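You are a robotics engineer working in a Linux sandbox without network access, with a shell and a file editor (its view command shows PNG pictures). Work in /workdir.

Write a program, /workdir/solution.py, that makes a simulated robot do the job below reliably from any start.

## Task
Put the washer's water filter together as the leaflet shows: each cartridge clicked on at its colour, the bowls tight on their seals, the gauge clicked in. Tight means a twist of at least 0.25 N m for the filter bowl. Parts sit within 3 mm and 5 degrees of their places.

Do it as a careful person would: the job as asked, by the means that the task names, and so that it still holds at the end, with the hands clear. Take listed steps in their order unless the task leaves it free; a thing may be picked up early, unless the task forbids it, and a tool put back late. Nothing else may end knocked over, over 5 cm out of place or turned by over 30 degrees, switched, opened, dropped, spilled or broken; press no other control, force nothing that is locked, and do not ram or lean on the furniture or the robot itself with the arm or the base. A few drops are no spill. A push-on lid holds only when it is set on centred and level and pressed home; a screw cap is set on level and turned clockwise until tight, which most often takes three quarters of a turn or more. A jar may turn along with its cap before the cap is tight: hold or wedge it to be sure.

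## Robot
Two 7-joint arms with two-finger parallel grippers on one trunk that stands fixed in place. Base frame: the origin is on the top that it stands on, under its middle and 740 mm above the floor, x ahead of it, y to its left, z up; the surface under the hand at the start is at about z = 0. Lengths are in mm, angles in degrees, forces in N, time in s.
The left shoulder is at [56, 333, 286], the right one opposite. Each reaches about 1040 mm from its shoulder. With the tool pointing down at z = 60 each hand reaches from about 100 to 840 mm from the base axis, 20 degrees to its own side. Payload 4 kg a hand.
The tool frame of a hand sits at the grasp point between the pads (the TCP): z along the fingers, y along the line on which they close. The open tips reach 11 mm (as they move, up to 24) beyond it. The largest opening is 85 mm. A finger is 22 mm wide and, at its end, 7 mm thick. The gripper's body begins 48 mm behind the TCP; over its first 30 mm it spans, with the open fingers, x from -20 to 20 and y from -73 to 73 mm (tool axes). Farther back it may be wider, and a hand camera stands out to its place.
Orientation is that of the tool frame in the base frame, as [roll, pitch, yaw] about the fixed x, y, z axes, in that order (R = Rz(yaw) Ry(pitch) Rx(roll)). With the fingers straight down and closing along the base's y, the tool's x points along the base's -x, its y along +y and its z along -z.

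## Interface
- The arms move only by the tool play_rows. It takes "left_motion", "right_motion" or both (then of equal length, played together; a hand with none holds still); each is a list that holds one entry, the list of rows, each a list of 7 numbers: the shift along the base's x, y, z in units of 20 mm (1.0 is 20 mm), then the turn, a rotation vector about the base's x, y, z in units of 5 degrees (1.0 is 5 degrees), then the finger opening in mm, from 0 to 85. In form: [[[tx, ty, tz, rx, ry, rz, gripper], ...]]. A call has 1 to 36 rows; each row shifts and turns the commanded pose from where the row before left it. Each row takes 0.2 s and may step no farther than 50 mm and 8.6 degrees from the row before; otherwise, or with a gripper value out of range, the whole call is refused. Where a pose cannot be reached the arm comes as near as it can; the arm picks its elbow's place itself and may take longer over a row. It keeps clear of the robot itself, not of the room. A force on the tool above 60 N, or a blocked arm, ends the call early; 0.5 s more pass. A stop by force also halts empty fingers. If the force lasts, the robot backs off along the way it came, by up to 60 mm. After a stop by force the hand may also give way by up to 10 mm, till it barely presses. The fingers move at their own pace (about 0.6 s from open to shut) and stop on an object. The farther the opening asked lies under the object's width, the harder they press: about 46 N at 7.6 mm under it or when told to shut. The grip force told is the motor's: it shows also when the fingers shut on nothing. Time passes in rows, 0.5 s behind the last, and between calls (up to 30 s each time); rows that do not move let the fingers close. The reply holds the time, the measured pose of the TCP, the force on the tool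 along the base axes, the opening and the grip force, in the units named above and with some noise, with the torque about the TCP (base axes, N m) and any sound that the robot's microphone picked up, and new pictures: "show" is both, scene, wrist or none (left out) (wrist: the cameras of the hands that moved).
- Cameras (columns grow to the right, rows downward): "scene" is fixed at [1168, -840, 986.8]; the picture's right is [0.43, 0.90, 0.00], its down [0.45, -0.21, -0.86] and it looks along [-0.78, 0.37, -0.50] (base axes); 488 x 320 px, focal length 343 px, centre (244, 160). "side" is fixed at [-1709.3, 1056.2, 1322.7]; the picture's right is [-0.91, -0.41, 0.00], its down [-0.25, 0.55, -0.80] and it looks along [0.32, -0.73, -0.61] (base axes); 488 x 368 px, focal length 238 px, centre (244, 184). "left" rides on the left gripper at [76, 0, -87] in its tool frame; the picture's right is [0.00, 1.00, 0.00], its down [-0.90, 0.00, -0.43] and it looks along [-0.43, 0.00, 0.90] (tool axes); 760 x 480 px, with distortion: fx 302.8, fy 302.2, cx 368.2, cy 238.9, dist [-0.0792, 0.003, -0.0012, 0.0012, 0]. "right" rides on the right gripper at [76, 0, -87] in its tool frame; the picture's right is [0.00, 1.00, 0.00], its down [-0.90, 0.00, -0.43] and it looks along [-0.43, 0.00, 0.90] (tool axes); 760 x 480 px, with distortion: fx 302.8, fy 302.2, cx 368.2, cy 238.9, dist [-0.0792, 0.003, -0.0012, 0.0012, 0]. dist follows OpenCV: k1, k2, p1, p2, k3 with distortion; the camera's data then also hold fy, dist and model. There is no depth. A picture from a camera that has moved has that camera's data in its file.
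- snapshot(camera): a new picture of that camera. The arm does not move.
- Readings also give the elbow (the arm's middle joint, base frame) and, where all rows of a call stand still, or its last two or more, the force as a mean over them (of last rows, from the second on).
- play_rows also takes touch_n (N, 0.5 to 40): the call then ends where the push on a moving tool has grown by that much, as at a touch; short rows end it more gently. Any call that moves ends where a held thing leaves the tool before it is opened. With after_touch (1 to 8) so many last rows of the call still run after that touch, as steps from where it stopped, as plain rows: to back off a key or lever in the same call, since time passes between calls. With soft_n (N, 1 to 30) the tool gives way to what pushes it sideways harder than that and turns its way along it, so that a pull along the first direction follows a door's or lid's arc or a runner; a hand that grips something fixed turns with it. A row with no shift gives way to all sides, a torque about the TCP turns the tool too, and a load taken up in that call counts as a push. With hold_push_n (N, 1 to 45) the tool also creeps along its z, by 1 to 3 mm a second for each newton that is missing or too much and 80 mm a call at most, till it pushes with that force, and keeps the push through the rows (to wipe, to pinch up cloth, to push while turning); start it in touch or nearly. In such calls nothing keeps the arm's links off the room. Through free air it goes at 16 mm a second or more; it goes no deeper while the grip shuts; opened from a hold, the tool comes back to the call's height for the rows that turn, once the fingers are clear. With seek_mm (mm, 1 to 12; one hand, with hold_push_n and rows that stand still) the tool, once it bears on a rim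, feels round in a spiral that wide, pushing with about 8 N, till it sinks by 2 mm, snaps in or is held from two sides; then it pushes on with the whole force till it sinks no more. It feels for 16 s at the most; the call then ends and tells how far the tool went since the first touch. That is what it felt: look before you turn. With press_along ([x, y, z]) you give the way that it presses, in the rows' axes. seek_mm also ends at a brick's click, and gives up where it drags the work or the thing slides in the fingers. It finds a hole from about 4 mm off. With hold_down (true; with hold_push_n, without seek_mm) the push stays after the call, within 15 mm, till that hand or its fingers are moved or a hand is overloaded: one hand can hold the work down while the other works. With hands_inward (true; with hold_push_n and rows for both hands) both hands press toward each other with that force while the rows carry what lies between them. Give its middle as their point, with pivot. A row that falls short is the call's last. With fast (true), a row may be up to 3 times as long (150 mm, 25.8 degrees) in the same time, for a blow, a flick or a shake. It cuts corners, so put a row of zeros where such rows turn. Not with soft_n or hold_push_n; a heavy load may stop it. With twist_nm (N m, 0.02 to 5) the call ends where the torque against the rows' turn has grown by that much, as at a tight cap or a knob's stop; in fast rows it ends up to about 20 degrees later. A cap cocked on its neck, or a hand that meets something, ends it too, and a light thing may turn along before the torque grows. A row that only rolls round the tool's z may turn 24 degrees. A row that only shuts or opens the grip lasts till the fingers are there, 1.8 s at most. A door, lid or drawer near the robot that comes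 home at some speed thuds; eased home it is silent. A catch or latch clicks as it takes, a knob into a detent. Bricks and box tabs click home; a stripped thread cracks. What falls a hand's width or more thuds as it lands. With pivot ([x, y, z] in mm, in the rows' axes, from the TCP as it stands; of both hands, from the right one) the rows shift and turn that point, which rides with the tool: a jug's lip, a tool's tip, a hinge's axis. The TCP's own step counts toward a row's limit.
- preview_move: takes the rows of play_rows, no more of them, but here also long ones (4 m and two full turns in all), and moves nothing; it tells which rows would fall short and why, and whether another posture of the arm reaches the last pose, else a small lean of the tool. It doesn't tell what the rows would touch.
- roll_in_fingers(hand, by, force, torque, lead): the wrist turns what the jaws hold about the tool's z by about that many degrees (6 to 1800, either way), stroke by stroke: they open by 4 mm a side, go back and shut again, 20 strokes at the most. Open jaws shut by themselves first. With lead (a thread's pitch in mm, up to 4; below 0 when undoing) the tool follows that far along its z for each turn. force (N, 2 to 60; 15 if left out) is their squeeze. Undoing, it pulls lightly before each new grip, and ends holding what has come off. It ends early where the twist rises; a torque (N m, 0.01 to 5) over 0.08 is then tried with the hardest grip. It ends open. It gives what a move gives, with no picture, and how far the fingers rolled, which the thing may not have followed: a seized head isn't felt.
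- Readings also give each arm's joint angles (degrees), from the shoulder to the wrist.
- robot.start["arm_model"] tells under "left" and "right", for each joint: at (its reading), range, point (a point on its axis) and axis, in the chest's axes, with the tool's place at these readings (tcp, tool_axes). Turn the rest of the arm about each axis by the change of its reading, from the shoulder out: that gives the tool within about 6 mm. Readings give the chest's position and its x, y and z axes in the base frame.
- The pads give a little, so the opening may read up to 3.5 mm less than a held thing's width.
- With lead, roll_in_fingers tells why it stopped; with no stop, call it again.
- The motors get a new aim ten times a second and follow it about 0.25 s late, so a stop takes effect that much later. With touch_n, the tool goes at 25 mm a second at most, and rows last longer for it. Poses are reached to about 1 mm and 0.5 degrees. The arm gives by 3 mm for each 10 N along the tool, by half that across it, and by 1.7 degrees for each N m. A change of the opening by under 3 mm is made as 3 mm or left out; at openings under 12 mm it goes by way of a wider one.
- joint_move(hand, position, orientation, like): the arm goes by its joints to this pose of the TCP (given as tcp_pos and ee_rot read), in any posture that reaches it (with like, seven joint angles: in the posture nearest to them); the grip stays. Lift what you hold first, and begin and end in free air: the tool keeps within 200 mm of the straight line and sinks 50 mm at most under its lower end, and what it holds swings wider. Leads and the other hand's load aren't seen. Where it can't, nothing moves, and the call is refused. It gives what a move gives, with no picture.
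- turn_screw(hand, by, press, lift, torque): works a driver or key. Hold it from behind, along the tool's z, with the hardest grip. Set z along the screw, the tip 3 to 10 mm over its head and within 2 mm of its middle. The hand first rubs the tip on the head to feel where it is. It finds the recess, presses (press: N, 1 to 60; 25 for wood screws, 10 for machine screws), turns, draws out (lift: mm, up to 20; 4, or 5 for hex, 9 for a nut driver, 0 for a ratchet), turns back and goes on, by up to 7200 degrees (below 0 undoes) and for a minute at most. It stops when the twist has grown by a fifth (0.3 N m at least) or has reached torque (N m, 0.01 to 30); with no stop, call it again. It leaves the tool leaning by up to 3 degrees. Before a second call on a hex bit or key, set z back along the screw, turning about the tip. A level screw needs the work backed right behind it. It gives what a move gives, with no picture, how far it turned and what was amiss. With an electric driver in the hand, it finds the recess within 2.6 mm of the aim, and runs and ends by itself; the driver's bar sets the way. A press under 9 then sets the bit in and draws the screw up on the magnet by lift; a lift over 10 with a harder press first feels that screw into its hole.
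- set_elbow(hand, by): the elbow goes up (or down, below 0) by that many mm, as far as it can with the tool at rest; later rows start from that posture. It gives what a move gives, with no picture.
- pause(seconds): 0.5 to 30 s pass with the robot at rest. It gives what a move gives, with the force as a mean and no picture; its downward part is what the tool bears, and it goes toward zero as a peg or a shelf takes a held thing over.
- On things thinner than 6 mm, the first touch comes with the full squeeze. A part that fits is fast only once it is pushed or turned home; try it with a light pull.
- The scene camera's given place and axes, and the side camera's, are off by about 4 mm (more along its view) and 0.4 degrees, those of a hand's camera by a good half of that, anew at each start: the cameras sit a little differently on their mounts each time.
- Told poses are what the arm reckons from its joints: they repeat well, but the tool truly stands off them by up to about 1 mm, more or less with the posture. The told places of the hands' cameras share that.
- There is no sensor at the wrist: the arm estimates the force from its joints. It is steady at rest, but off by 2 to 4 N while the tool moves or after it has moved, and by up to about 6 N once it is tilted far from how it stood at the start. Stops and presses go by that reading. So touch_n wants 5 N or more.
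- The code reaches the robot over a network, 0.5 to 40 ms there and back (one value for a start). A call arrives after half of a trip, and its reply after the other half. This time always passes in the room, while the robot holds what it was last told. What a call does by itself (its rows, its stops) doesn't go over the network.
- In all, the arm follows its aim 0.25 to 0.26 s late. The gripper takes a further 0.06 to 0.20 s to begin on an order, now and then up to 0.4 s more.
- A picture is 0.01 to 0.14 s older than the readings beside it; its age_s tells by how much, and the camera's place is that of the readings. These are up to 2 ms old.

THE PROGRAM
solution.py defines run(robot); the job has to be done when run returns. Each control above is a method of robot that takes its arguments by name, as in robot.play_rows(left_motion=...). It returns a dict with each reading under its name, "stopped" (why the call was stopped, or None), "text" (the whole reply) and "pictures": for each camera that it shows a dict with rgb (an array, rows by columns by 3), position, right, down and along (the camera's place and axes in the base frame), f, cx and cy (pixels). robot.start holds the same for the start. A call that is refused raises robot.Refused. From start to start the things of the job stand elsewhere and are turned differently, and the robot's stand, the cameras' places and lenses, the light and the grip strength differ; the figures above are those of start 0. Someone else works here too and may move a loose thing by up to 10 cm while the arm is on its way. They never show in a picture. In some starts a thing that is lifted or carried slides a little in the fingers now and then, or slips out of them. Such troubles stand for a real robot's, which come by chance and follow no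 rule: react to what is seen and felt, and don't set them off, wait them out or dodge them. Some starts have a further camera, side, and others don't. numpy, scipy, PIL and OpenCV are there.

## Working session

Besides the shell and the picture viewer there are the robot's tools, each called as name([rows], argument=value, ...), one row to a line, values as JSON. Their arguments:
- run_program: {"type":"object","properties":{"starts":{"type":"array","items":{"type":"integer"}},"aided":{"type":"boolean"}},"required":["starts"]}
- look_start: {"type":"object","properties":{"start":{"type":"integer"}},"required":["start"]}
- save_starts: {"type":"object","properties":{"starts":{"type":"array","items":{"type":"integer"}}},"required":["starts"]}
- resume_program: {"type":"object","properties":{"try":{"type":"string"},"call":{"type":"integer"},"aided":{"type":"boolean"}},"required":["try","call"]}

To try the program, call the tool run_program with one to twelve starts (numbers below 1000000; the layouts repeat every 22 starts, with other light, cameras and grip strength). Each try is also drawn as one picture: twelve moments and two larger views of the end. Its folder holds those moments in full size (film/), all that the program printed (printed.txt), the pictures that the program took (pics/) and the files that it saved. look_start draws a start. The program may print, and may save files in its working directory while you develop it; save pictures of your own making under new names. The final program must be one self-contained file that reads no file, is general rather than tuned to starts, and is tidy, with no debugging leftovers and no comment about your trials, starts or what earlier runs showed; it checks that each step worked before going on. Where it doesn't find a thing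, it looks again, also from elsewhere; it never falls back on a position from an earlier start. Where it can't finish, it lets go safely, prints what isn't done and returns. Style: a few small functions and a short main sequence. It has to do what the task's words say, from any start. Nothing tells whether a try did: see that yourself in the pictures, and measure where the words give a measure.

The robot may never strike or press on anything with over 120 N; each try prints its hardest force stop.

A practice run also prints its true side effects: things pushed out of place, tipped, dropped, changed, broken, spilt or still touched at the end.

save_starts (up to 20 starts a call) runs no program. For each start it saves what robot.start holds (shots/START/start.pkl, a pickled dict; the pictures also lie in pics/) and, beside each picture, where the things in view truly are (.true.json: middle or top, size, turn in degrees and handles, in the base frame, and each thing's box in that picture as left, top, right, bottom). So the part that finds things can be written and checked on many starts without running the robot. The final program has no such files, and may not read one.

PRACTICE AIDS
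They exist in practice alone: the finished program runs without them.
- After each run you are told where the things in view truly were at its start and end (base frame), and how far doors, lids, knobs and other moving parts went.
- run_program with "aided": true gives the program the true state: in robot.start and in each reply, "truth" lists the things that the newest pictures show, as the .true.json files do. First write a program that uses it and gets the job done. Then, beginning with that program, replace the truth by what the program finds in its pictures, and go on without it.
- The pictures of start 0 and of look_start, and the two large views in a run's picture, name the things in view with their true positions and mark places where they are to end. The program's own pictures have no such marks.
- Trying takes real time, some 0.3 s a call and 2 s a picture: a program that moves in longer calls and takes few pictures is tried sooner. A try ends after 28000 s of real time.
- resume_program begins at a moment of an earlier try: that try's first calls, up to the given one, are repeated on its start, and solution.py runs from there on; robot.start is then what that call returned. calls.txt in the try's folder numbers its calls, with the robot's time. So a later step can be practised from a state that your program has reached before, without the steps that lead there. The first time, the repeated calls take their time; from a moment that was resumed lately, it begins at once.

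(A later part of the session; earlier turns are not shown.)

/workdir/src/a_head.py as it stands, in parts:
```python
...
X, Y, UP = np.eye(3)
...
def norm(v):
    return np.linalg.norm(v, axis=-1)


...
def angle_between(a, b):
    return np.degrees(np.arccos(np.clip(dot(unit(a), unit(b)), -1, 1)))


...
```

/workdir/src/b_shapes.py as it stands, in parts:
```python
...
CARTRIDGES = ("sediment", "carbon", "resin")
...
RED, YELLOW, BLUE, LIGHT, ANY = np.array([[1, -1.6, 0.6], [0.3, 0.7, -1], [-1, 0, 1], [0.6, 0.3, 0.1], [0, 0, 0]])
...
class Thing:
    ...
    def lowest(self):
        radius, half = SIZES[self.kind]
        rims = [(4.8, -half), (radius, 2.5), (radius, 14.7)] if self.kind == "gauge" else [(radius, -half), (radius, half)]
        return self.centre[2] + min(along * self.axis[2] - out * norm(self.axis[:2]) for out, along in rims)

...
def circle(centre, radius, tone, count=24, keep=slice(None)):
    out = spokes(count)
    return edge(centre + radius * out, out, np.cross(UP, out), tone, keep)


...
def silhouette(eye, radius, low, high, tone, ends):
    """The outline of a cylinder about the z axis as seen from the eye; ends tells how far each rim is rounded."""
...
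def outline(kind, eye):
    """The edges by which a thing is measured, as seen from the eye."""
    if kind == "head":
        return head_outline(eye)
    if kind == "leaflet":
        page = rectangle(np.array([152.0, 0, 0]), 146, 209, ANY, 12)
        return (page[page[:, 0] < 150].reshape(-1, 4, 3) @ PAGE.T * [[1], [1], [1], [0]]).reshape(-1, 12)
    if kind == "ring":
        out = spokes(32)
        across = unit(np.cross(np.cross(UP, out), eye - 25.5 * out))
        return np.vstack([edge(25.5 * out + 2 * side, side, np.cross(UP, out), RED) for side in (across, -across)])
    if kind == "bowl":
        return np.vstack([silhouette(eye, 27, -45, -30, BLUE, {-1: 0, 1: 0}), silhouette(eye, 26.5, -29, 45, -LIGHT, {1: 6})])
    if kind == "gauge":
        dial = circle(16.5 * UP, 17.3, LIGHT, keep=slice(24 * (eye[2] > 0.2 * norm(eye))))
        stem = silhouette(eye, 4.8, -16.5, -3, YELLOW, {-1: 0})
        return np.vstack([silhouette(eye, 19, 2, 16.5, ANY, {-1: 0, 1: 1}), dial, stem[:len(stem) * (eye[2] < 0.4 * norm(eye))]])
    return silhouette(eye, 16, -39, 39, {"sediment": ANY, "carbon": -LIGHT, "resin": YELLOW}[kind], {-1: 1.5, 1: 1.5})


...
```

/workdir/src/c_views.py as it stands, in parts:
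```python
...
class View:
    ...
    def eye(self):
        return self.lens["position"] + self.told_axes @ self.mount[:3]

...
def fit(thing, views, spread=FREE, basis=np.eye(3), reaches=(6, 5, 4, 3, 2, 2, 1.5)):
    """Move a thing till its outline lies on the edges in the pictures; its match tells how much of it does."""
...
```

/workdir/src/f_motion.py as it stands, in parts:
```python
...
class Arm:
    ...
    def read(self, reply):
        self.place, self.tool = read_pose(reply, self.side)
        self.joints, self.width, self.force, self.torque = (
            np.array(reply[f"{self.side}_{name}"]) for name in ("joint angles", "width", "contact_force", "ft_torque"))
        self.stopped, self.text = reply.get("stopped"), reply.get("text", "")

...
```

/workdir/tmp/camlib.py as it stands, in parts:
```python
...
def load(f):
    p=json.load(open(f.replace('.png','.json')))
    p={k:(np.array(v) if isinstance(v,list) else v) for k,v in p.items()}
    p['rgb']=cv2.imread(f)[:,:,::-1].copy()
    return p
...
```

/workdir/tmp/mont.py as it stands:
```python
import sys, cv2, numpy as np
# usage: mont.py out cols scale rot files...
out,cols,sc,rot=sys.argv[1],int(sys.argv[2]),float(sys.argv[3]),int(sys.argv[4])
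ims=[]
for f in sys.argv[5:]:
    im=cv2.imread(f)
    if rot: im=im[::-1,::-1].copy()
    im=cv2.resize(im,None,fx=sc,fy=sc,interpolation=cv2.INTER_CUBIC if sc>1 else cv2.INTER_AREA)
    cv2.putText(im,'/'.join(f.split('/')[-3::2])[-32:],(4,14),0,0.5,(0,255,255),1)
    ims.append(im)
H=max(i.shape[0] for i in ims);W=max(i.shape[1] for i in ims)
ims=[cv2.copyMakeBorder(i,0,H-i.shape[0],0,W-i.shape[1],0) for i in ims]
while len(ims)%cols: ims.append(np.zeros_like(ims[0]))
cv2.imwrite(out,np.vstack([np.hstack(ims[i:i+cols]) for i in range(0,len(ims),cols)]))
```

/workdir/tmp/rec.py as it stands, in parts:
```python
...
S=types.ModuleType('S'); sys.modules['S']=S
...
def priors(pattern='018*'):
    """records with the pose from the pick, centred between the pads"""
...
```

View /workdir/tmp/o.png

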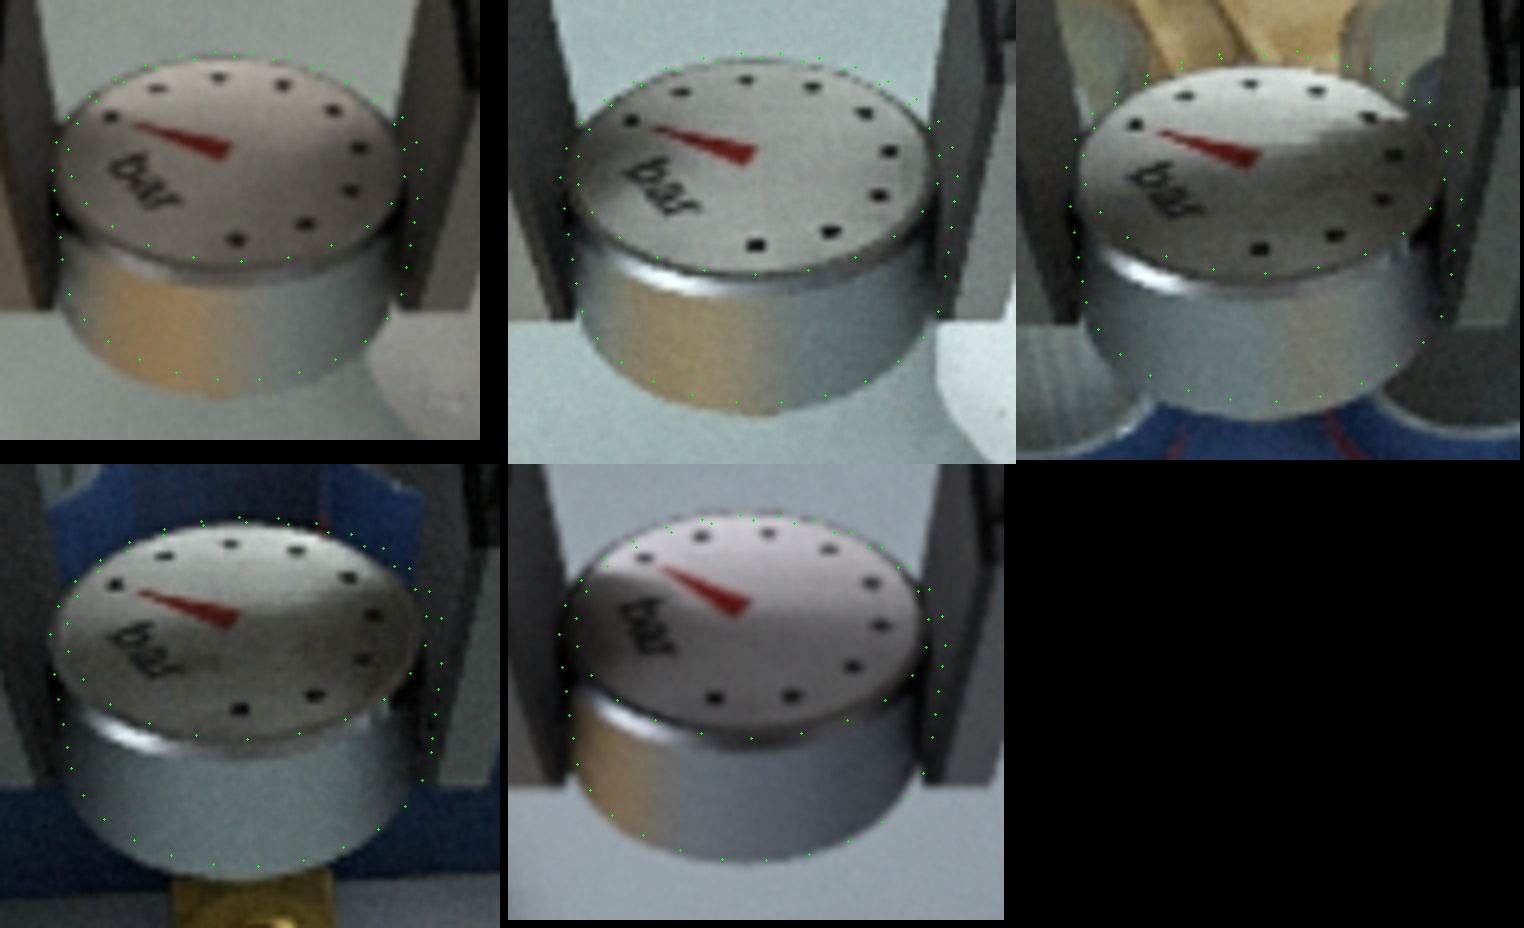

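```bash
cd /workdir && cat > tmp/g3.py <<'E'
import sys; sys.path.insert(0,'tmp')
from rec import *
from S import *
R=priors(); kind=sys.argv[1]
R=[r for r in R if (r['held'].kind==kind or kind=='cart' and r['held'].kind in CARTRIDGES) and norm(r['prior'].centre-r['true'])<7]
P={'gauge':dict(r=19,lo=2,hi=16.5,f=1,dz=16.5,dr=17.3),'bowl':dict(r=27,hi=-30,r2=26.5,f=6,top=45,ri=23),'cart':dict(r=16,f=1.5,h=39)}[kind]
def outline(k,eye):
    p=P
    if k=='bowl': return np.vstack([silhouette(eye,p['r'],-45,p['hi'],BLUE,{-1:0,1:0}),silhouette(eye,p['r2'],-29,p['top'],-LIGHT,{1:p['f']})])
    if k=='gauge':
        dial=circle(p['dz']*UP,p['dr'],LIGHT,keep=slice(24*(eye[2]>0.2*norm(eye))))
        stem=silhouette(eye,4.8,-16.5,-3,YELLOW,{-1:0})
        return np.vstack([silhouette(eye,p['r'],p['lo'],p['hi'],ANY,{-1:0,1:p['f']}),dial,stem[:len(stem)*(eye[2]<0.4*norm(eye))]])
    return silhouette(eye,p['r'],-p['h'],p['h'],{"sediment":ANY,"carbon":-LIGHT,"resin":YELLOW}[k],{-1:p['f'],1:p['f']})
S.outline=outline
def ev(show=False):
    c=0
    for r in R:
        f=fit(r['prior'],[r['v']],np.array((4,0.6,4,0.5,6,0.5)),r['tool']); e=(f.centre-r['true'])@r['tool']; te=angle_between(f.axis,UP)-r['ttilt']
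        c+=np.log1p(e@e/4)+np.log1p(te**2/6)-6*f.match
        if show: print(r['file'][14:-9],'prior',(r['prior'].centre-r['true'])@r['tool'],'%.1f'%(angle_between(r['prior'].axis,UP)-r['ttilt']),'fit',e,'%.1f m%.2f'%(te,f.match))
    return c/len(R)
best=ev(True)
for it in range(3):
    for k in P:
        for d in (0.5,-0.5,0.25,-0.25):
            while True:
                P[k]+=d; c=ev()
                if c<best-0.01: best=c
                else: P[k]-=d; break
    print(P,best,flush=True)
ev(True)
E
timeout 280 python3 tmp/g3.py gauge | cut -c1-120 & timeout 500 python3 tmp/g3.py bowl > tmp/bowl.txt; wait; cat tmp/bowl.txt | cut -c1-120
```

```text
018_start25/rec_0556 prior [1.8 0.6 0.1] 0.3 fit [ 3.6  0.8 -2.7] 2.4 m0.99
018_start25/rec_0561 prior [ 0.8 -0.7  0.4] 0.2 fit [ 3.8  0.2 -3.7] -1.8 m0.92
018_start25/rec_0565 prior [0.5 0.  0.7] -0.3 fit [ 1.4  0.7 -2. ] 2.0 m0.90
018_start3/rec_0550 prior [-0.8  0.3  0.1] 0.2 fit [ 1.2  0.5 -0.2] 2.1 m0.96
018_start3/rec_0553 prior [-1.   0.4  0.6] 0.0 fit [ 3.2  0.6 -1.6] 3.5 m0.93
018_start3/rec_0558 prior [-1.1  0.5 -0.5] 0.5 fit [0.7 1.2 0.2] 3.8 m0.91
018_start9/rec_0583 prior [ 0.1 -0.1  0.7] 0.1 fit [ 1.6  0.6 -2.1] 2.6 m1.00
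018_start9/rec_0588 prior [ 1.4 -0.1  1.4] -0.5 fit [ 1.3  0.4 -0.1] 3.2 m0.89
018_start9/rec_0593 prior [1.1 0.2 0.8] -0.5 fit [ 1.2  0.6 -1.6] 4.2 m0.91
{'r': 19.5, 'lo': 1.0, 'hi': 16.0, 'f': 1.0, 'dz': 16.5, 'dr': 17.3} -4.630966376884944
{'r': 19.5, 'lo': 1.0, 'hi': 16.0, 'f': 1.0, 'dz': 16.5, 'dr': 17.3} -4.630966376884944
{'r': 19.5, 'lo': 1.0, 'hi': 16.0, 'f': 1.0, 'dz': 16.5, 'dr': 17.3} -4.630966376884944
018_start25/rec_0556 prior [1.8 0.6 0.1] 0.3 fit [0.8 0.8 0.2] 0.9 m0.99
018_start25/rec_0561 prior [ 0.8 -0.7  0.4] 0.2 fit [ 1.1  0.1 -1. ] -1.2 m0.95
018_start25/rec_0565 prior [0.5 0.  0.7] -0.3 fit [-0.7  0.6  0.1] 2.1 m0.90
018_start3/rec_0550 prior [-0.8  0.3  0.1] 0.2 fit [-1.6  0.6  2.6] 0.5 m0.96
018_start3/rec_0553 prior [-1.   0.4  0.6] 0.0 fit [0.3 0.7 1.4] 2.1 m0.95
018_start3/rec_0558 prior [-1.1  0.5 -0.5] 0.5 fit [0.3 1.  0. ] 0.8 m0.95
018_start9/rec_0583 prior [ 0.1 -0.1  0.7] 0.1 fit [-1.3  0.7  1. ] 0.9 m0.97
018_start9/rec_0588 prior [ 1.4 -0.1  1.4] -0.5 fit [-0.1  0.3  1.2] 3.9 m0.92
018_start9/rec_0593 prior [1.1 0.2 0.8] -0.5 fit [-1.5  0.6  1.2] 5.8 m0.91
018_start25/rec_0236 prior [-0.4 -1.1  2. ] 2.2 fit [-1.2 -0.  -0.1] 1.3 m0.76
018_start25/rec_0239 prior [-1.4 -0.   2. ] -1.9 fit [-3.6  0.8 -1.2] 2.4 m0.57
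018_start25/rec_0244 prior [-0.8 -0.7  1.5] -1.8 fit [-1.4 -0.4  0. ] -1.1 m0.63
018_start25/rec_0320 prior [-0.4 -0.6  0.9] 1.6 fit [ 1.  -0.2 -2.1] 1.0 m0.72
018_start25/rec_0324 prior [-0.8  0.1  1.4] -0.8 fit [0.6 1.3 3.4] -0.4 m0.71
018_start25/rec_0329 prior [-0.6  0.2  1.1] -0.7 fit [-1.   0.8  4.7] 0.0 m0.55
018_start25/rec_0445 prior [-3.2 -0.4  0.4] 0.6 fit [-1.5 -0.1  0.5] 1.6 m0.89
018_start25/rec_0449 prior [-4.6  0.5  1. ] -1.1 fit [-2.6  1.7 -0.6] 0.9 m0.84
018_start25/rec_0454 prior [-4.5 -0.   1.1] -1.0 fit [-2.3  0.9 -1.8] 3.4 m0.84
018_start3/rec_0245 prior [ 0.7  0.5 -0.4] 2.3 fit [ 0.1  0.7 -2.9] 0.7 m0.76
018_start3/rec_0248 prior [ 1.3  0.6 -1.4] -1.9 fit [ 0.2  1.2 -3.7] 0.1 m0.74
018_start3/rec_0253 prior [ 1.5  0.7 -0.6] -1.8 fit [-3.4 -0.2  5.9] 4.6 m0.72
018_start3/rec_0345 prior [ 1.7  0.  -0.3] 1.0 fit [0.1 0.5 0. ] 0.5 m0.79
018_start3/rec_0347 prior [ 1.4  0.1 -0.5] -2.7 fit [-1.1  0.4  0.5] 0.1 m0.66
018_start3/rec_0352 prior [ 1.4 -0.2 -0. ] -2.2 fit [-1.6  0.3  1.1] 0.8 m0.62
018_start3/rec_0448 prior [-3.6  0.1 -1.4] 1.9 fit [-0.4  0.3 -1.1] 2.8 m0.94
018_start3/rec_0454 prior [-3.7 -0.1 -0.6] -1.4 fit [-0.6  0.5  0.5] -2.6 m0.95
018_start3/rec_0458 prior [-4.  -0.1 -1. ] -1.4 fit [-1.3  0.4 -0.1] -2.5 m0.96
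018_start9/rec_0246 prior [-2.9  0.2 -1.6] -3.0 fit [-0.9  0.3 -1.4] -1.7 m0.80
018_start9/rec_0250 prior [-2.6 -0.2 -1.6] -2.7 fit [ 0.2  0.1 -2.4] -0.4 m0.84
018_start9/rec_0255 prior [-3.1  0.  -1.8] -2.5 fit [ 0.2  0.5 -6.8] -2.9 m0.68
018_start9/rec_0347 prior [ 1.3  0.  -0.2] 0.8 fit [ 1.2  0.8 -1.1] -1.3 m0.76
018_start9/rec_0350 prior [ 0.5 -0.4 -0.6] 0.2 fit [1.1 0.1 0.7] 5.4 m0.85
018_start9/rec_0353 prior [ 0.8 -0.5 -0.5] 0.2 fit [ 1.4  0.3 -1.9] 3.9 m0.71
018_start9/rec_0472 prior [-2.3 -0.2  0.7] 3.8 fit [-1.   0.7 -1.2] 0.2 m0.81
018_start9/rec_0474 prior [-2.1 -0.7  1. ] -3.9 fit [-1.  -0.4 -1.9] 1.6 m0.81
018_start9/rec_0477 prior [-1.8 -1.1  1.3] -3.9 fit [-0.3 -1.3 -0.4] 0.1 m0.70
{'r': 27.5, 'hi': -29.5, 'r2': 26.5, 'f': 5.5, 'top': 45.0, 'ri': 23.0} -3.627526293391779
{'r': 27.5, 'hi': -29.5, 'r2': 26.5, 'f': 5.5, 'top': 45.0, 'ri': 23.0} -3.627526293391779
{'r': 27.5, 'hi': -29.5, 'r2': 26.5, 'f': 5.5, 'top': 45.0, 'ri': 23.0} -3.627526293391779
018_start25/rec_0236 prior [-0.4 -1.1  2. ] 2.2 fit [-1. -0. -0.] 2.8 m0.75
018_start25/rec_0239 prior [-1.4 -0.   2. ] -1.9 fit [-3.   0.8 -1.3] 0.0 m0.65
018_start25/rec_0244 prior [-0.8 -0.7  1.5] -1.8 fit [-0.9 -0.4  0.1] -0.8 m0.63
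018_start25/rec_0320 prior [-0.4 -0.6  0.9] 1.6 fit [ 0.8 -0.2 -1.6] 0.8 m0.72
018_start25/rec_0324 prior [-0.8  0.1  1.4] -0.8 fit [0.6 1.4 3.3] -0.4 m0.70
018_start25/rec_0329 prior [-0.6  0.2  1.1] -0.7 fit [-0.1  0.2 -1.4] 1.1 m0.59
018_start25/rec_0445 prior [-3.2 -0.4  0.4] 0.6 fit [-1.7 -0.3  1.4] 0.5 m0.90
018_start25/rec_0449 prior [-4.6  0.5  1. ] -1.1 fit [-2.7  1.8  0.7] 0.8 m0.83
018_start25/rec_0454 prior [-4.5 -0.   1.1] -1.0 fit [-2.3  0.7 -0.5] 3.1 m0.87
018_start3/rec_0245 prior [ 0.7  0.5 -0.4] 2.3 fit [-0.5  0.7 -1.9] 0.7 m0.76
018_start3/rec_0248 prior [ 1.3  0.6 -1.4] -1.9 fit [-0.2  1.2 -3.1] -0.3 m0.74
018_start3/rec_0253 prior [ 1.5  0.7 -0.6] -1.8 fit [3.2 1.1 2.2] -4.3 m0.73
018_start3/rec_0345 prior [ 1.7  0.  -0.3] 1.0 fit [-0.3  0.5  0.5] 0.8 m0.79
018_start3/rec_0347 prior [ 1.4  0.1 -0.5] -2.7 fit [-1.3  0.5  0.9] -0.9 m0.64
018_start3/rec_0352 prior [ 1.4 -0.2 -0. ] -2.2 fit [-0.2  0.9  0.5] -1.4 m0.64
018_start3/rec_0448 prior [-3.6  0.1 -1.4] 1.9 fit [-0.8  0.2 -0.2] 1.7 m0.95
018_start3/rec_0454 prior [-3.7 -0.1 -0.6] -1.4 fit [-1.5  0.6  1.7] -0.4 m0.97
018_start3/rec_0458 prior [-4.  -0.1 -1. ] -1.4 fit [-2.   0.3  1.2] -0.3 m0.95
018_start9/rec_0246 prior [-2.9  0.2 -1.6] -3.0 fit [-1.6  0.3 -0.5] -0.6 m0.81
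018_start9/rec_0250 prior [-2.6 -0.2 -1.6] -2.7 fit [-0.2 -0.  -0.1] -0.0 m0.95
018_start9/rec_0255 prior [-3.1  0.  -1.8] -2.5 fit [-0.   0.6 -7. ] -4.1 m0.69
018_start9/rec_0347 prior [ 1.3  0.  -0.2] 0.8 fit [ 0.6  0.7 -0.3] -0.4 m0.77
018_start9/rec_0350 prior [ 0.5 -0.4 -0.6] 0.2 fit [-0.2  0.2  0.7] 2.7 m0.90
018_start9/rec_0353 prior [ 0.8 -0.5 -0.5] 0.2 fit [ 1.   0.5 -1.5] 4.0 m0.72
018_start9/rec_0472 prior [-2.3 -0.2  0.7] 3.8 fit [-1.3  0.7 -0.8] -0.3 m0.83
018_start9/rec_0474 prior [-2.1 -0.7  1. ] -3.9 fit [-1.7 -0.6 -0.8] -0.1 m0.82
018_start9/rec_0477 prior [-1.8 -1.1  1.3] -3.9 fit [-0.6 -1.3  0. ] -0.1 m0.68
```

```bash
cd /workdir && python3 - <<'E'
p='src/b_shapes.py'; s=open(p).read()
s=s.replace('silhouette(eye, 27, -45, -30, BLUE, {-1: 0, 1: 0}), silhouette(eye, 26.5, -29, 45, -LIGHT, {1: 6})','silhouette(eye, 27.3, -45, -29.5, BLUE, {-1: 0, 1: 0}), silhouette(eye, 26.5, -29, 45, -LIGHT, {1: 5.5})')
s=s.replace('silhouette(eye, 19, 2, 16.5, ANY, {-1: 0, 1: 1})','silhouette(eye, 19.3, 1, 16, ANY, {-1: 0, 1: 1})')
s=s.replace('(radius, 2.5), (radius, 14.7)]','(radius, 1), (radius, 16)]')
open(p,'w').write(s)
E
timeout 250 python3 tmp/g3.py cart | tail -32 | cut -c1-110 | awk 'NR<=5 || NR%3==0'; cat tmp/mock.py; python3 - <<'E'
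import pickle
s=pickle.load(open('/workdir/shots/0/start.pkl','rb')); print(s['arm_model']['left']['range'])
E
grep -E "^== (pick|set_on|press|screw|put)| jm " runs/018_start9/printed.txt | sed -E 's/ F\[.*q\[/ q[/; s/ t[0-9]+ / /' | sed -n 36,130p | cut -c1-110
```

```text
018_start9/rec_0204 prior [ 1.  -1.3  0.3] 0.5 fit [ 0.2 -0.1 -0.3] 4.4 m0.93
018_start9/rec_0207 prior [ 0.9 -0.9  0.6] -0.7 fit [-0.2  0.  -0.7] -1.2 m0.97
{'r': 16.5, 'f': 2.5, 'h': 38.5} -4.907611353042511
{'r': 16.5, 'f': 1.5, 'h': 38.5} -4.98201837051257
{'r': 16.5, 'f': 1.5, 'h': 38.5} -4.98201837051257
018_start25/rec_0123 prior [-0.6 -1.   1.1] 0.9 fit [-0.6 -0.4  0.2] 0.7 m1.00
018_start25/rec_0158 prior [-2.4  0.5  0.3] -0.2 fit [-1.7  2.1  0.4] 0.9 m1.00
018_start25/rec_0196 prior [-2.3  0.3  0.5] 0.1 fit [-0.4  0.9 -0.9] -0.8 m0.99
018_start3/rec_0117 prior [-1.5  0.4  1. ] 1.2 fit [-0.9  0.7 -2.2] 0.8 m0.97
018_start3/rec_0150 prior [-1.6 -0.6  0.1] 0.7 fit [ 0.9  0.3 -1.8] 1.8 m1.00
018_start3/rec_0189 prior [-0.6  0.6  1.4] 0.0 fit [-0.2  1.4  2.2] -0.1 m1.00
018_start9/rec_0125 prior [-0.6  0.3  0.1] -0.0 fit [-0.6  0.8  0.1] 2.1 m1.00
018_start9/rec_0159 prior [0.2 0.8 0.7] -0.1 fit [0.8 1.  0.8] -2.0 m1.00
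018_start9/rec_0199 prior [-0.  -0.6 -0.6] 0.5 fit [-1.2 -0.1  2.3] -5.1 m0.94
import pickle, numpy as np
from scipy.spatial.transform import Rotation as Rot
class Mock:
    class Refused(Exception): pass
    def __init__(s,i,G):
        s.start=pickle.load(open(f'shots/{i}/start.pkl','rb')); s.r=dict(s.start); s.C={h:G['Chain'](s.start,h) for h in('left','right')}; s.n=0; s.way=0
    def setq(s,h,q):
        p,t=s.C[h].forward(q)[2:]; s.way+=np.abs(q-s.r[h+'_joint angles'])[:6].max(); s.n+=1
        s.r.update({h+'_joint angles':q,h+'_tcp_pos':p,h+'_ee_rot':Rot.from_matrix(t).as_euler('xyz',degrees=True),'stopped':None}); return dict(s.r)
    def joint_move(s,hand,position,orientation,like): return s.setq(hand,np.array(like))
    def snapshot(s,camera): return {}
[[-175.0, 175.0], [-126.0, 126.0], [-175.0, 175.0], [2.0, 145.0], [-175.0, 175.0], [-117.0, 117.0], [-175.0, 175.0]]
== set_on ring
  #56 jm r p[146.0, -53.5, 199.0] q[9, 30, -87, 121, 34, 62, 50] dq0 
== pick_up ring right cost3 open16 tilt0 place[240.3  99.6  41.1]
  #67 jm r p[239.9, 99.5, 150.4] q[33, 45, -59, 95, 42, 65, 76] dq1 
== set_on ring
  #76 jm r p[231.2, -81.8, 198.2] q[-5, 31, -84, 119, 35, 63, 54] dq1 
== pick_up ring right cost4 open16 tilt0 place[262.1 205.2  41.1]
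  #88 jm r p[266.2, 69.8, 197.8] q[21, 42, -67, 95, 37, 68, 9] dq0 
  #89 jm r p[262.7, 205.5, 150.3] q[47, 52, -49, 71, 38, 73, -35] dq2 
== set_on ring
  #100 jm r p[328.7, 51.5, 199.6] q[22, 35, -51, 93, 28, 64, 14] dq1 
  #101 jm r p[320.5, -114.1, 199.6] q[-4, 19, -55, 115, 20, 54, 61] dq0 
  #112 jm r p[352.2, 10.6, 130.4] q[12, 44, -28, 94, -16, 59, -33] dq1 
== pick_up resin right cost6 open46 tilt35 place[339.6  43.7  35.1]
  #115 jm r p[60.0, -2.0, 296.6] q[28, 56, -67, 86, -6, 94, 125] dq0 
  #116 jm r p[339.4, 44.4, 144.8] q[13, 56, -49, 76, 8, 77, 114] dq0 
== set_on resin
  #126 jm r p[309.0, -133.9, 218.9] q[-14, 38, -28, 103, -25, 80, -40] dq1 
== press_home resin
  #137 jm r p[300.4, -127.1, 248.9] q[-15, 13, -64, 111, 13, 64, -24] dq0 
== pick_up carbon left cost14 open46 tilt45 place[393.9 268.5  26.1]
  #145 jm r p[398.5, -276.8, 261.1] q[-38, 15, -58, 106, 14, 67, -9] dq3 
  #146 jm r p[399.9, -470.3, 270.1] q[-66, 19, -57, 100, 16, 70, 6] dq3 
  #148 jm l p[-76.4, 621.7, 489.6] q[15, -3, 113, 74, 20, 106, 90] dq4 
  #149 jm l p[312.5, 599.6, 486.8] q[59, -28, 76, 72, 17, 101, 119] dq1 
  #150 jm l p[433.0, 463.3, 302.0] q[86, -40, 97, 97, 8, 71, 112] dq3 
  #151 jm l p[393.7, 268.0, 135.8] q[113, -50, 121, 122, -3, 41, 108] dq4 
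== set_on carbon
  #160 jm l p[289.5, 222.8, 224.3] q[104, -40, 82, 128, 11, 55, 81] dq1 
  #161 jm l p[234.6, 272.3, 246.9] q[94, -30, 44, 132, 24, 71, 60] dq2 
  #162 jm l p[256.1, 317.8, 312.6] q[85, -21, 6, 136, 38, 87, 36] dq2 
  #163 jm l p[266.8, 89.7, 343.2] q[81, 10, -12, 111, 45, 90, 36] dq0 
  #164 jm l p[210.1, -104.3, 220.0] q[80, 42, -28, 86, 52, 93, 37] dq0 
== press_home carbon
  #177 jm l p[208.5, -69.9, 212.6] q[75, 33, -14, 86, 26, 82, 36] dq1 
  #178 jm l p[220.1, -101.2, 247.4] q[68, 23, -3, 88, 1, 68, 34] dq2 
== pick_up sediment left cost7 open46 tilt17 place[404.5 112.   27.2]
  #187 jm l p[211.7, -113.9, 273.3] q[75, 36, -20, 70, 32, 96, 110] dq0 
  #188 jm l p[338.7, -4.0, 166.6] q[34, 48, -47, 80, 38, 90, 115] dq0 
  #189 jm l p[404.2, 112.2, 137.4] q[-8, 59, -73, 91, 43, 84, 121] dq1 
== set_on sediment
  #200 jm l p[492.5, 119.2, 173.6] q[-10, 50, -72, 92, 54, 76, 108] dq1 
  #201 jm l p[267.0, 29.9, 145.4] q[-10, 57, -68, 105, 15, 58, 66] dq1 
  #202 jm l p[161.7, -40.8, 203.8] q[-10, 64, -64, 118, -23, 42, 23] dq1 
  #203 jm l p[142.8, -71.2, 197.5] q[-9, 72, -61, 130, -60, 26, -21] dq1 
== press_home sediment
  #216 jm left REFUSED it found no way there; nothing moved
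  #217 jm l p[119.9, -124.0, 252.7] q[6, 62, -51, 122, -71, 47, -17] dq0 
  #218 jm l p[84.0, -178.9, 344.6] q[20, 51, -45, 116, -82, 63, -15] dq0 
  #219 jm l p[29.0, -210.8, 251.6] q[30, 60, -44, 107, -71, 54, -12] dq0 
  #220 jm l p[-16.3, -153.5, 199.5] q[43, 50, -33, 104, -53, 57, -14] dq0 
  #221 jm l p[1.1, -105.5, 169.4] q[54, 39, -22, 102, -35, 60, -16] dq0 
  #222 jm l p[61.7, -82.0, 183.1] q[66, 28, -12, 99, -17, 62, -18] dq1 
  #223 jm l p[138.5, -76.1, 248.3] q[77, 18, -2, 97, 0, 66, -19] dq1 
== pick_up bowl right cost9 open68 tilt37 place[ 234.5 -499.    35.7]
  #231 jm l p[275.0, 135.0, 244.3] q[57, 0, 3, 120, 13, 59, 15] dq5 
  #232 jm l p[180.2, 383.1, 211.3] q[34, -10, 28, 137, 15, 67, 13] dq0 
  #233 jm l p[332.9, 364.9, 291.3] q[43, -26, 58, 126, -3, 54, 17] dq1 
  #234 jm l p[194.1, 609.6, 375.2] q[19, -12, 69, 97, 13, 86, 57] dq0 
  #235 jm l p[119.8, 639.7, 380.2] q[14, -14, 78, 94, 14, 89, 63] dq0 
  #237 jm r p[325.4, -481.4, 181.6] q[-45, 24, -31, 109, 20, 69, -66] dq1 
  #238 jm r p[235.4, -498.9, 145.9] q[-21, 29, -3, 118, 22, 68, -136] dq0 
== set_on bowl
  #247 jm r p[295.9, -675.5, 384.4] q[-32, -5, 22, 102, 2, 56, -129] dq4 
  #248 jm r p[404.0, -289.5, 249.2] q[0, 14, -3, 102, -4, 71, -81] dq1 
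  #249 jm r p[139.0, -74.5, 226.1] q[29, 33, -31, 101, -10, 86, -34] dq1 
== screw_tight bowl
  #263 jm r p[376.5, -225.2, 221.9] q[0, 24, -13, 98, -5, 78, -44] dq2 
  #264 jm r p[400.5, -559.5, 269.8] q[-32, 16, 3, 95, -1, 69, -55] dq2 
  #266 jm l p[-19.2, 570.2, 408.6] q[-3, -34, 54, 96, 28, 107, -10] dq1 
  #267 jm l p[149.6, 450.3, 424.2] q[14, -33, 20, 104, 17, 104, -19] dq1 
  #268 jm l p[125.5, 297.8, 388.7] q[35, -32, -13, 113, 7, 102, -32] dq1 
  #269 jm l p[186.6, 114.2, 352.9] q[54, -7, -9, 105, 4, 84, -26] dq2 
  #270 jm l p[138.8, -76.4, 244.9] q[78, 18, -2, 97, 1, 65, -19] dq1 
  #330 jm l p[137.1, -75.4, 264.4] q[111, 19, 44, 96, -14, 70, -125] dq2 
== pick_up bowl left cost12 open68 tilt45 place[ 359.8 -494.6   36.2]
  #335 jm r p[252.8, -614.7, 358.7] q[0, -7, 43, 103, 14, 72, 39] dq0 
  #336 jm r p[120.3, -639.1, 269.6] q[29, -28, 82, 112, 29, 75, 133] dq0 
  #338 jm l p[262.0, -309.9, 222.1] q[95, 41, 30, 72, -6, 49, -75] dq0 
  #339 jm l p[359.9, -494.6, 145.7] q[81, 63, 18, 48, 2, 27, -25] dq1 
== set_on bowl
  #348 jm l p[484.8, -93.8, 281.5] q[58, 30, 30, 78, -30, 61, -31] dq0 
  #349 jm l p[218.3, -100.5, 225.8] q[60, 39, 26, 86, -49, 93, -38] dq2 
== screw_tight bowl
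  #362 jm l p[218.0, -100.9, 244.7] q[93, 26, 35, 89, -15, 70, -40] dq4 
  #446 jm l p[218.1, -99.9, 264.7] q[95, 25, 38, 87, -15, 74, -100] dq1 
== pick_up bowl right cost9 open68 tilt39 place[ 320.1 -374.5   31.3]
  #453 jm l p[150.7, 51.3, 262.6] q[83, 10, 35, 110, -22, 78, -90] dq3 
  #454 jm l p[30.8, 158.3, 279.4] q[65, -4, 25, 132, -29, 82, -81] dq2 
  #455 jm l p[251.8, 247.4, 398.2] q[29, -21, 67, 130, -40, 88, -65] dq1 
  #456 jm left REFUSED it found no way there; nothing moved
  #457 jm l p[250.6, 367.7, 355.4] q[22, -17, 70, 118, -23, 89, -80] dq2 
  #458 jm l p[207.9, 507.2, 345.2] q[16, -13, 75, 106, -7, 89, -96] dq2 
  #459 jm l p[119.7, 640.3, 379.8] q[11, -11, 79, 94, 11, 88, -113] dq3 
  #461 jm r p[265.5, -538.4, 205.0] q[70, -38, 102, 111, 21, 73, 130] dq0 
```

```bash
cd /workdir && python3 - <<'E'
p='src/b_shapes.py'; s=open(p).read()
s=s.replace('silhouette(eye, 16, -39, 39,','silhouette(eye, 16.3, -38.7, 38.7,')
open(p,'w').write(s)
E
grep -n -B3 -A1 -i "blocked" runs/01[678]*/printed.txt | cut -c1-220 | head -30; grep -c REFUSED runs/01[678]*/printed.txt; grep -h REFUSED runs/01[678]*/printed.txt | cut -d' ' -f5- | sort | uniq -c; python3 tmp/mont.py tmp/a.png 3 1 0 shots/{0,1,9}/pics/*scene.png shots/{0,3,9}/pics/*side.png 2>&1 | tail -1; ls shots/*/pics/*side.png
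```

```text
runs/018_start3/printed.txt-1273-  #1052 jm l t2334 p[-150.1, 194.2, 730.5] F[2.7, -0.9, 0.4] Tz0.16 w52.1/0.0 q[-146, -48, 50, 80, -29, 77, 87] dq1  stops so far: 3, the hardest at 90 N
runs/018_start3/printed.txt-1274-  #1053 jm l t2335 p[-86.2, 116.7, 766.4] F[2.5, -2.3, 0.8] Tz-0.28 w52.1/0.1 q[-154, -56, 47, 81, -26, 68, 87] dq1  stops so far: 3, the hardest at 90 N
runs/018_start3/printed.txt-1275-  #1054 jm l t2336 p[9.8, 55.2, 797.5] F[1.0, -1.7, 2.2] Tz-0.31 w52.1/0.0 q[-162, -65, 43, 82, -23, 58, 85] dq1  stops so far: 3, the hardest at 90 N
runs/018_start3/printed.txt:1276:  #1055 jm l t2341 p[130.6, 193.0, 924.0] F[-0.8, -2.1, -6.8] Tz0.32 w52.1/1.0 q[-119, -63, 37, 79, -77, 77, 114] dq59  the arm was blocked (hand on something outside); the comman stops s
runs/018_start3/printed.txt:1277:Setback: stopped (left hand): the arm was blocked (hand on something outside); the commanded pose is now the measured one
runs/018_start3/printed.txt-1278-== clear_hands t2341
runs/016_start0/printed.txt:0
runs/017_start0/printed.txt:4
runs/018_start25/printed.txt:5
runs/018_start3/printed.txt:13
runs/018_start9/printed.txt:4
     26 left REFUSED it found no way there; nothing moved
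shots/0/pics/000_side.png
shots/1/pics/000_side.png
shots/10/pics/000_side.png
shots/2/pics/000_side.png
shots/3/pics/000_side.png
shots/4/pics/000_side.png
shots/5/pics/000_side.png
shots/6/pics/000_side.png
shots/7/pics/000_side.png
shots/8/pics/000_side.png
shots/9/pics/000_side.png
```

```bash
cd /workdir && for f in runs/017_start0 runs/018_start25 runs/018_start9; do grep -B1 -A1 REFUSED $f/printed.txt | grep -v "^--" | sed -E 's/ F\[.*q\[/ q[/; s/ t[0-9]+ / /' | cut -c1-100; done | head -40; python3 tmp/mont.py tmp/a.png 3 1.1 0 shots/{0,1,9}/pics/*scene.png shots/{0,1,9}/pics/*side.png
```

```text
  #325 jm l p[480.1, 156.2, 203.2] q[-37, 75, -83, 80, 19, 79, 120] dq0 
  #326 jm left REFUSED it found no way there; nothing moved
  #327 jm l p[362.2, 14.0, 222.5] q[-25, 69, -74, 95, 1, 61, 24] dq1 
  #646 jm l p[377.7, 341.5, 286.7] q[-114, -70, -46, 113, -48, 93, 95] dq4 
  #647 jm left REFUSED it found no way there; nothing moved
  #648 jm l p[349.9, 334.3, 229.1] q[-110, -76, -50, 122, -49, 89, 91] dq4 
  #668 jm l p[-12.5, 389.1, 571.6] q[-119, -50, 9, 90, -2, 98, 89] dq3 
  #669 jm left REFUSED it found no way there; nothing moved
  #670 jm l p[130.8, 433.3, 442.2] q[-107, -46, -8, 107, -13, 96, 46] dq5 
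  #751 jm l p[64.9, 559.3, 475.4] q[-124, -46, -1, 117, -26, 68, 52] dq2 
  #752 jm left REFUSED it found no way there; nothing moved
  #753 jm l p[1.9, 465.1, 390.2] q[-140, -60, -2, 128, -12, 70, 54] dq2 
  #198 jm l p[298.9, 223.2, 328.8] q[-73, 16, -35, 133, -50, 83, 54] dq1 
  #199 jm left REFUSED it found no way there; nothing moved
  #200 jm l p[372.3, 274.5, 433.3] q[-82, 22, -41, 126, -64, 92, 57] dq1 
  #876 jm l p[287.7, 471.4, 368.9] q[50, 71, 127, 103, -16, 90, 83] dq4 
  #877 jm left REFUSED it found no way there; nothing moved
  #878 jm l p[315.9, 425.2, 295.5] q[56, 58, 110, 104, -18, 90, 93] dq1 
  #914 jm l p[195.0, 413.9, 345.7] q[37, -4, 117, 117, -20, 102, 31] dq7 
  #915 jm left REFUSED it found no way there; nothing moved
  #916 jm l p[229.0, 314.6, 339.0] q[45, 1, 105, 124, -27, 102, 19] dq8 
  #936 jm l p[166.0, 511.0, 356.0] q[65, 60, 140, 127, -7, 64, 90] dq1 
  #937 jm left REFUSED it found no way there; nothing moved
  #938 jm l p[218.8, 528.0, 308.2] q[72, 46, 118, 129, 4, 54, 90] dq3 
  #964 jm l p[329.3, 402.6, 359.3] q[46, -16, 113, 126, -44, 83, -46] dq3 
  #965 jm left REFUSED it found no way there; nothing moved
  #966 jm l p[339.1, 171.5, 413.1] q[63, -13, 91, 138, -67, 79, -52] dq0 
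  #215 rows[0.0, 0.0, 0.0]r0o0 l p[143.3, -69.0, 197.4] F[1.0, -0.1, -2.1] Tz0.08 w0.0/32.0  
  #216 jm left REFUSED it found no way there; nothing moved
  #217 jm l p[119.9, -124.0, 252.7] q[6, 62, -51, 122, -71, 47, -17] dq0 
  #455 jm l p[251.8, 247.4, 398.2] q[29, -21, 67, 130, -40, 88, -65] dq1 
  #456 jm left REFUSED it found no way there; nothing moved
  #457 jm l p[250.6, 367.7, 355.4] q[22, -17, 70, 118, -23, 89, -80] dq2 
  #720 snap left
  #721 jm left REFUSED it found no way there; nothing moved
  #722 jm l p[363.6, 255.8, 243.6] q[-112, -41, -67, 121, -52, 88, 79] dq1 
  #961 jm l p[-4.3, 446.0, 507.9] q[-118, -52, 5, 105, -4, 84, -11] dq2 
  #962 jm left REFUSED it found no way there; nothing moved
  #963 jm l p[17.3, 359.2, 450.0] q[-110, -66, 10, 110, 0, 94, 3] dq2 
```

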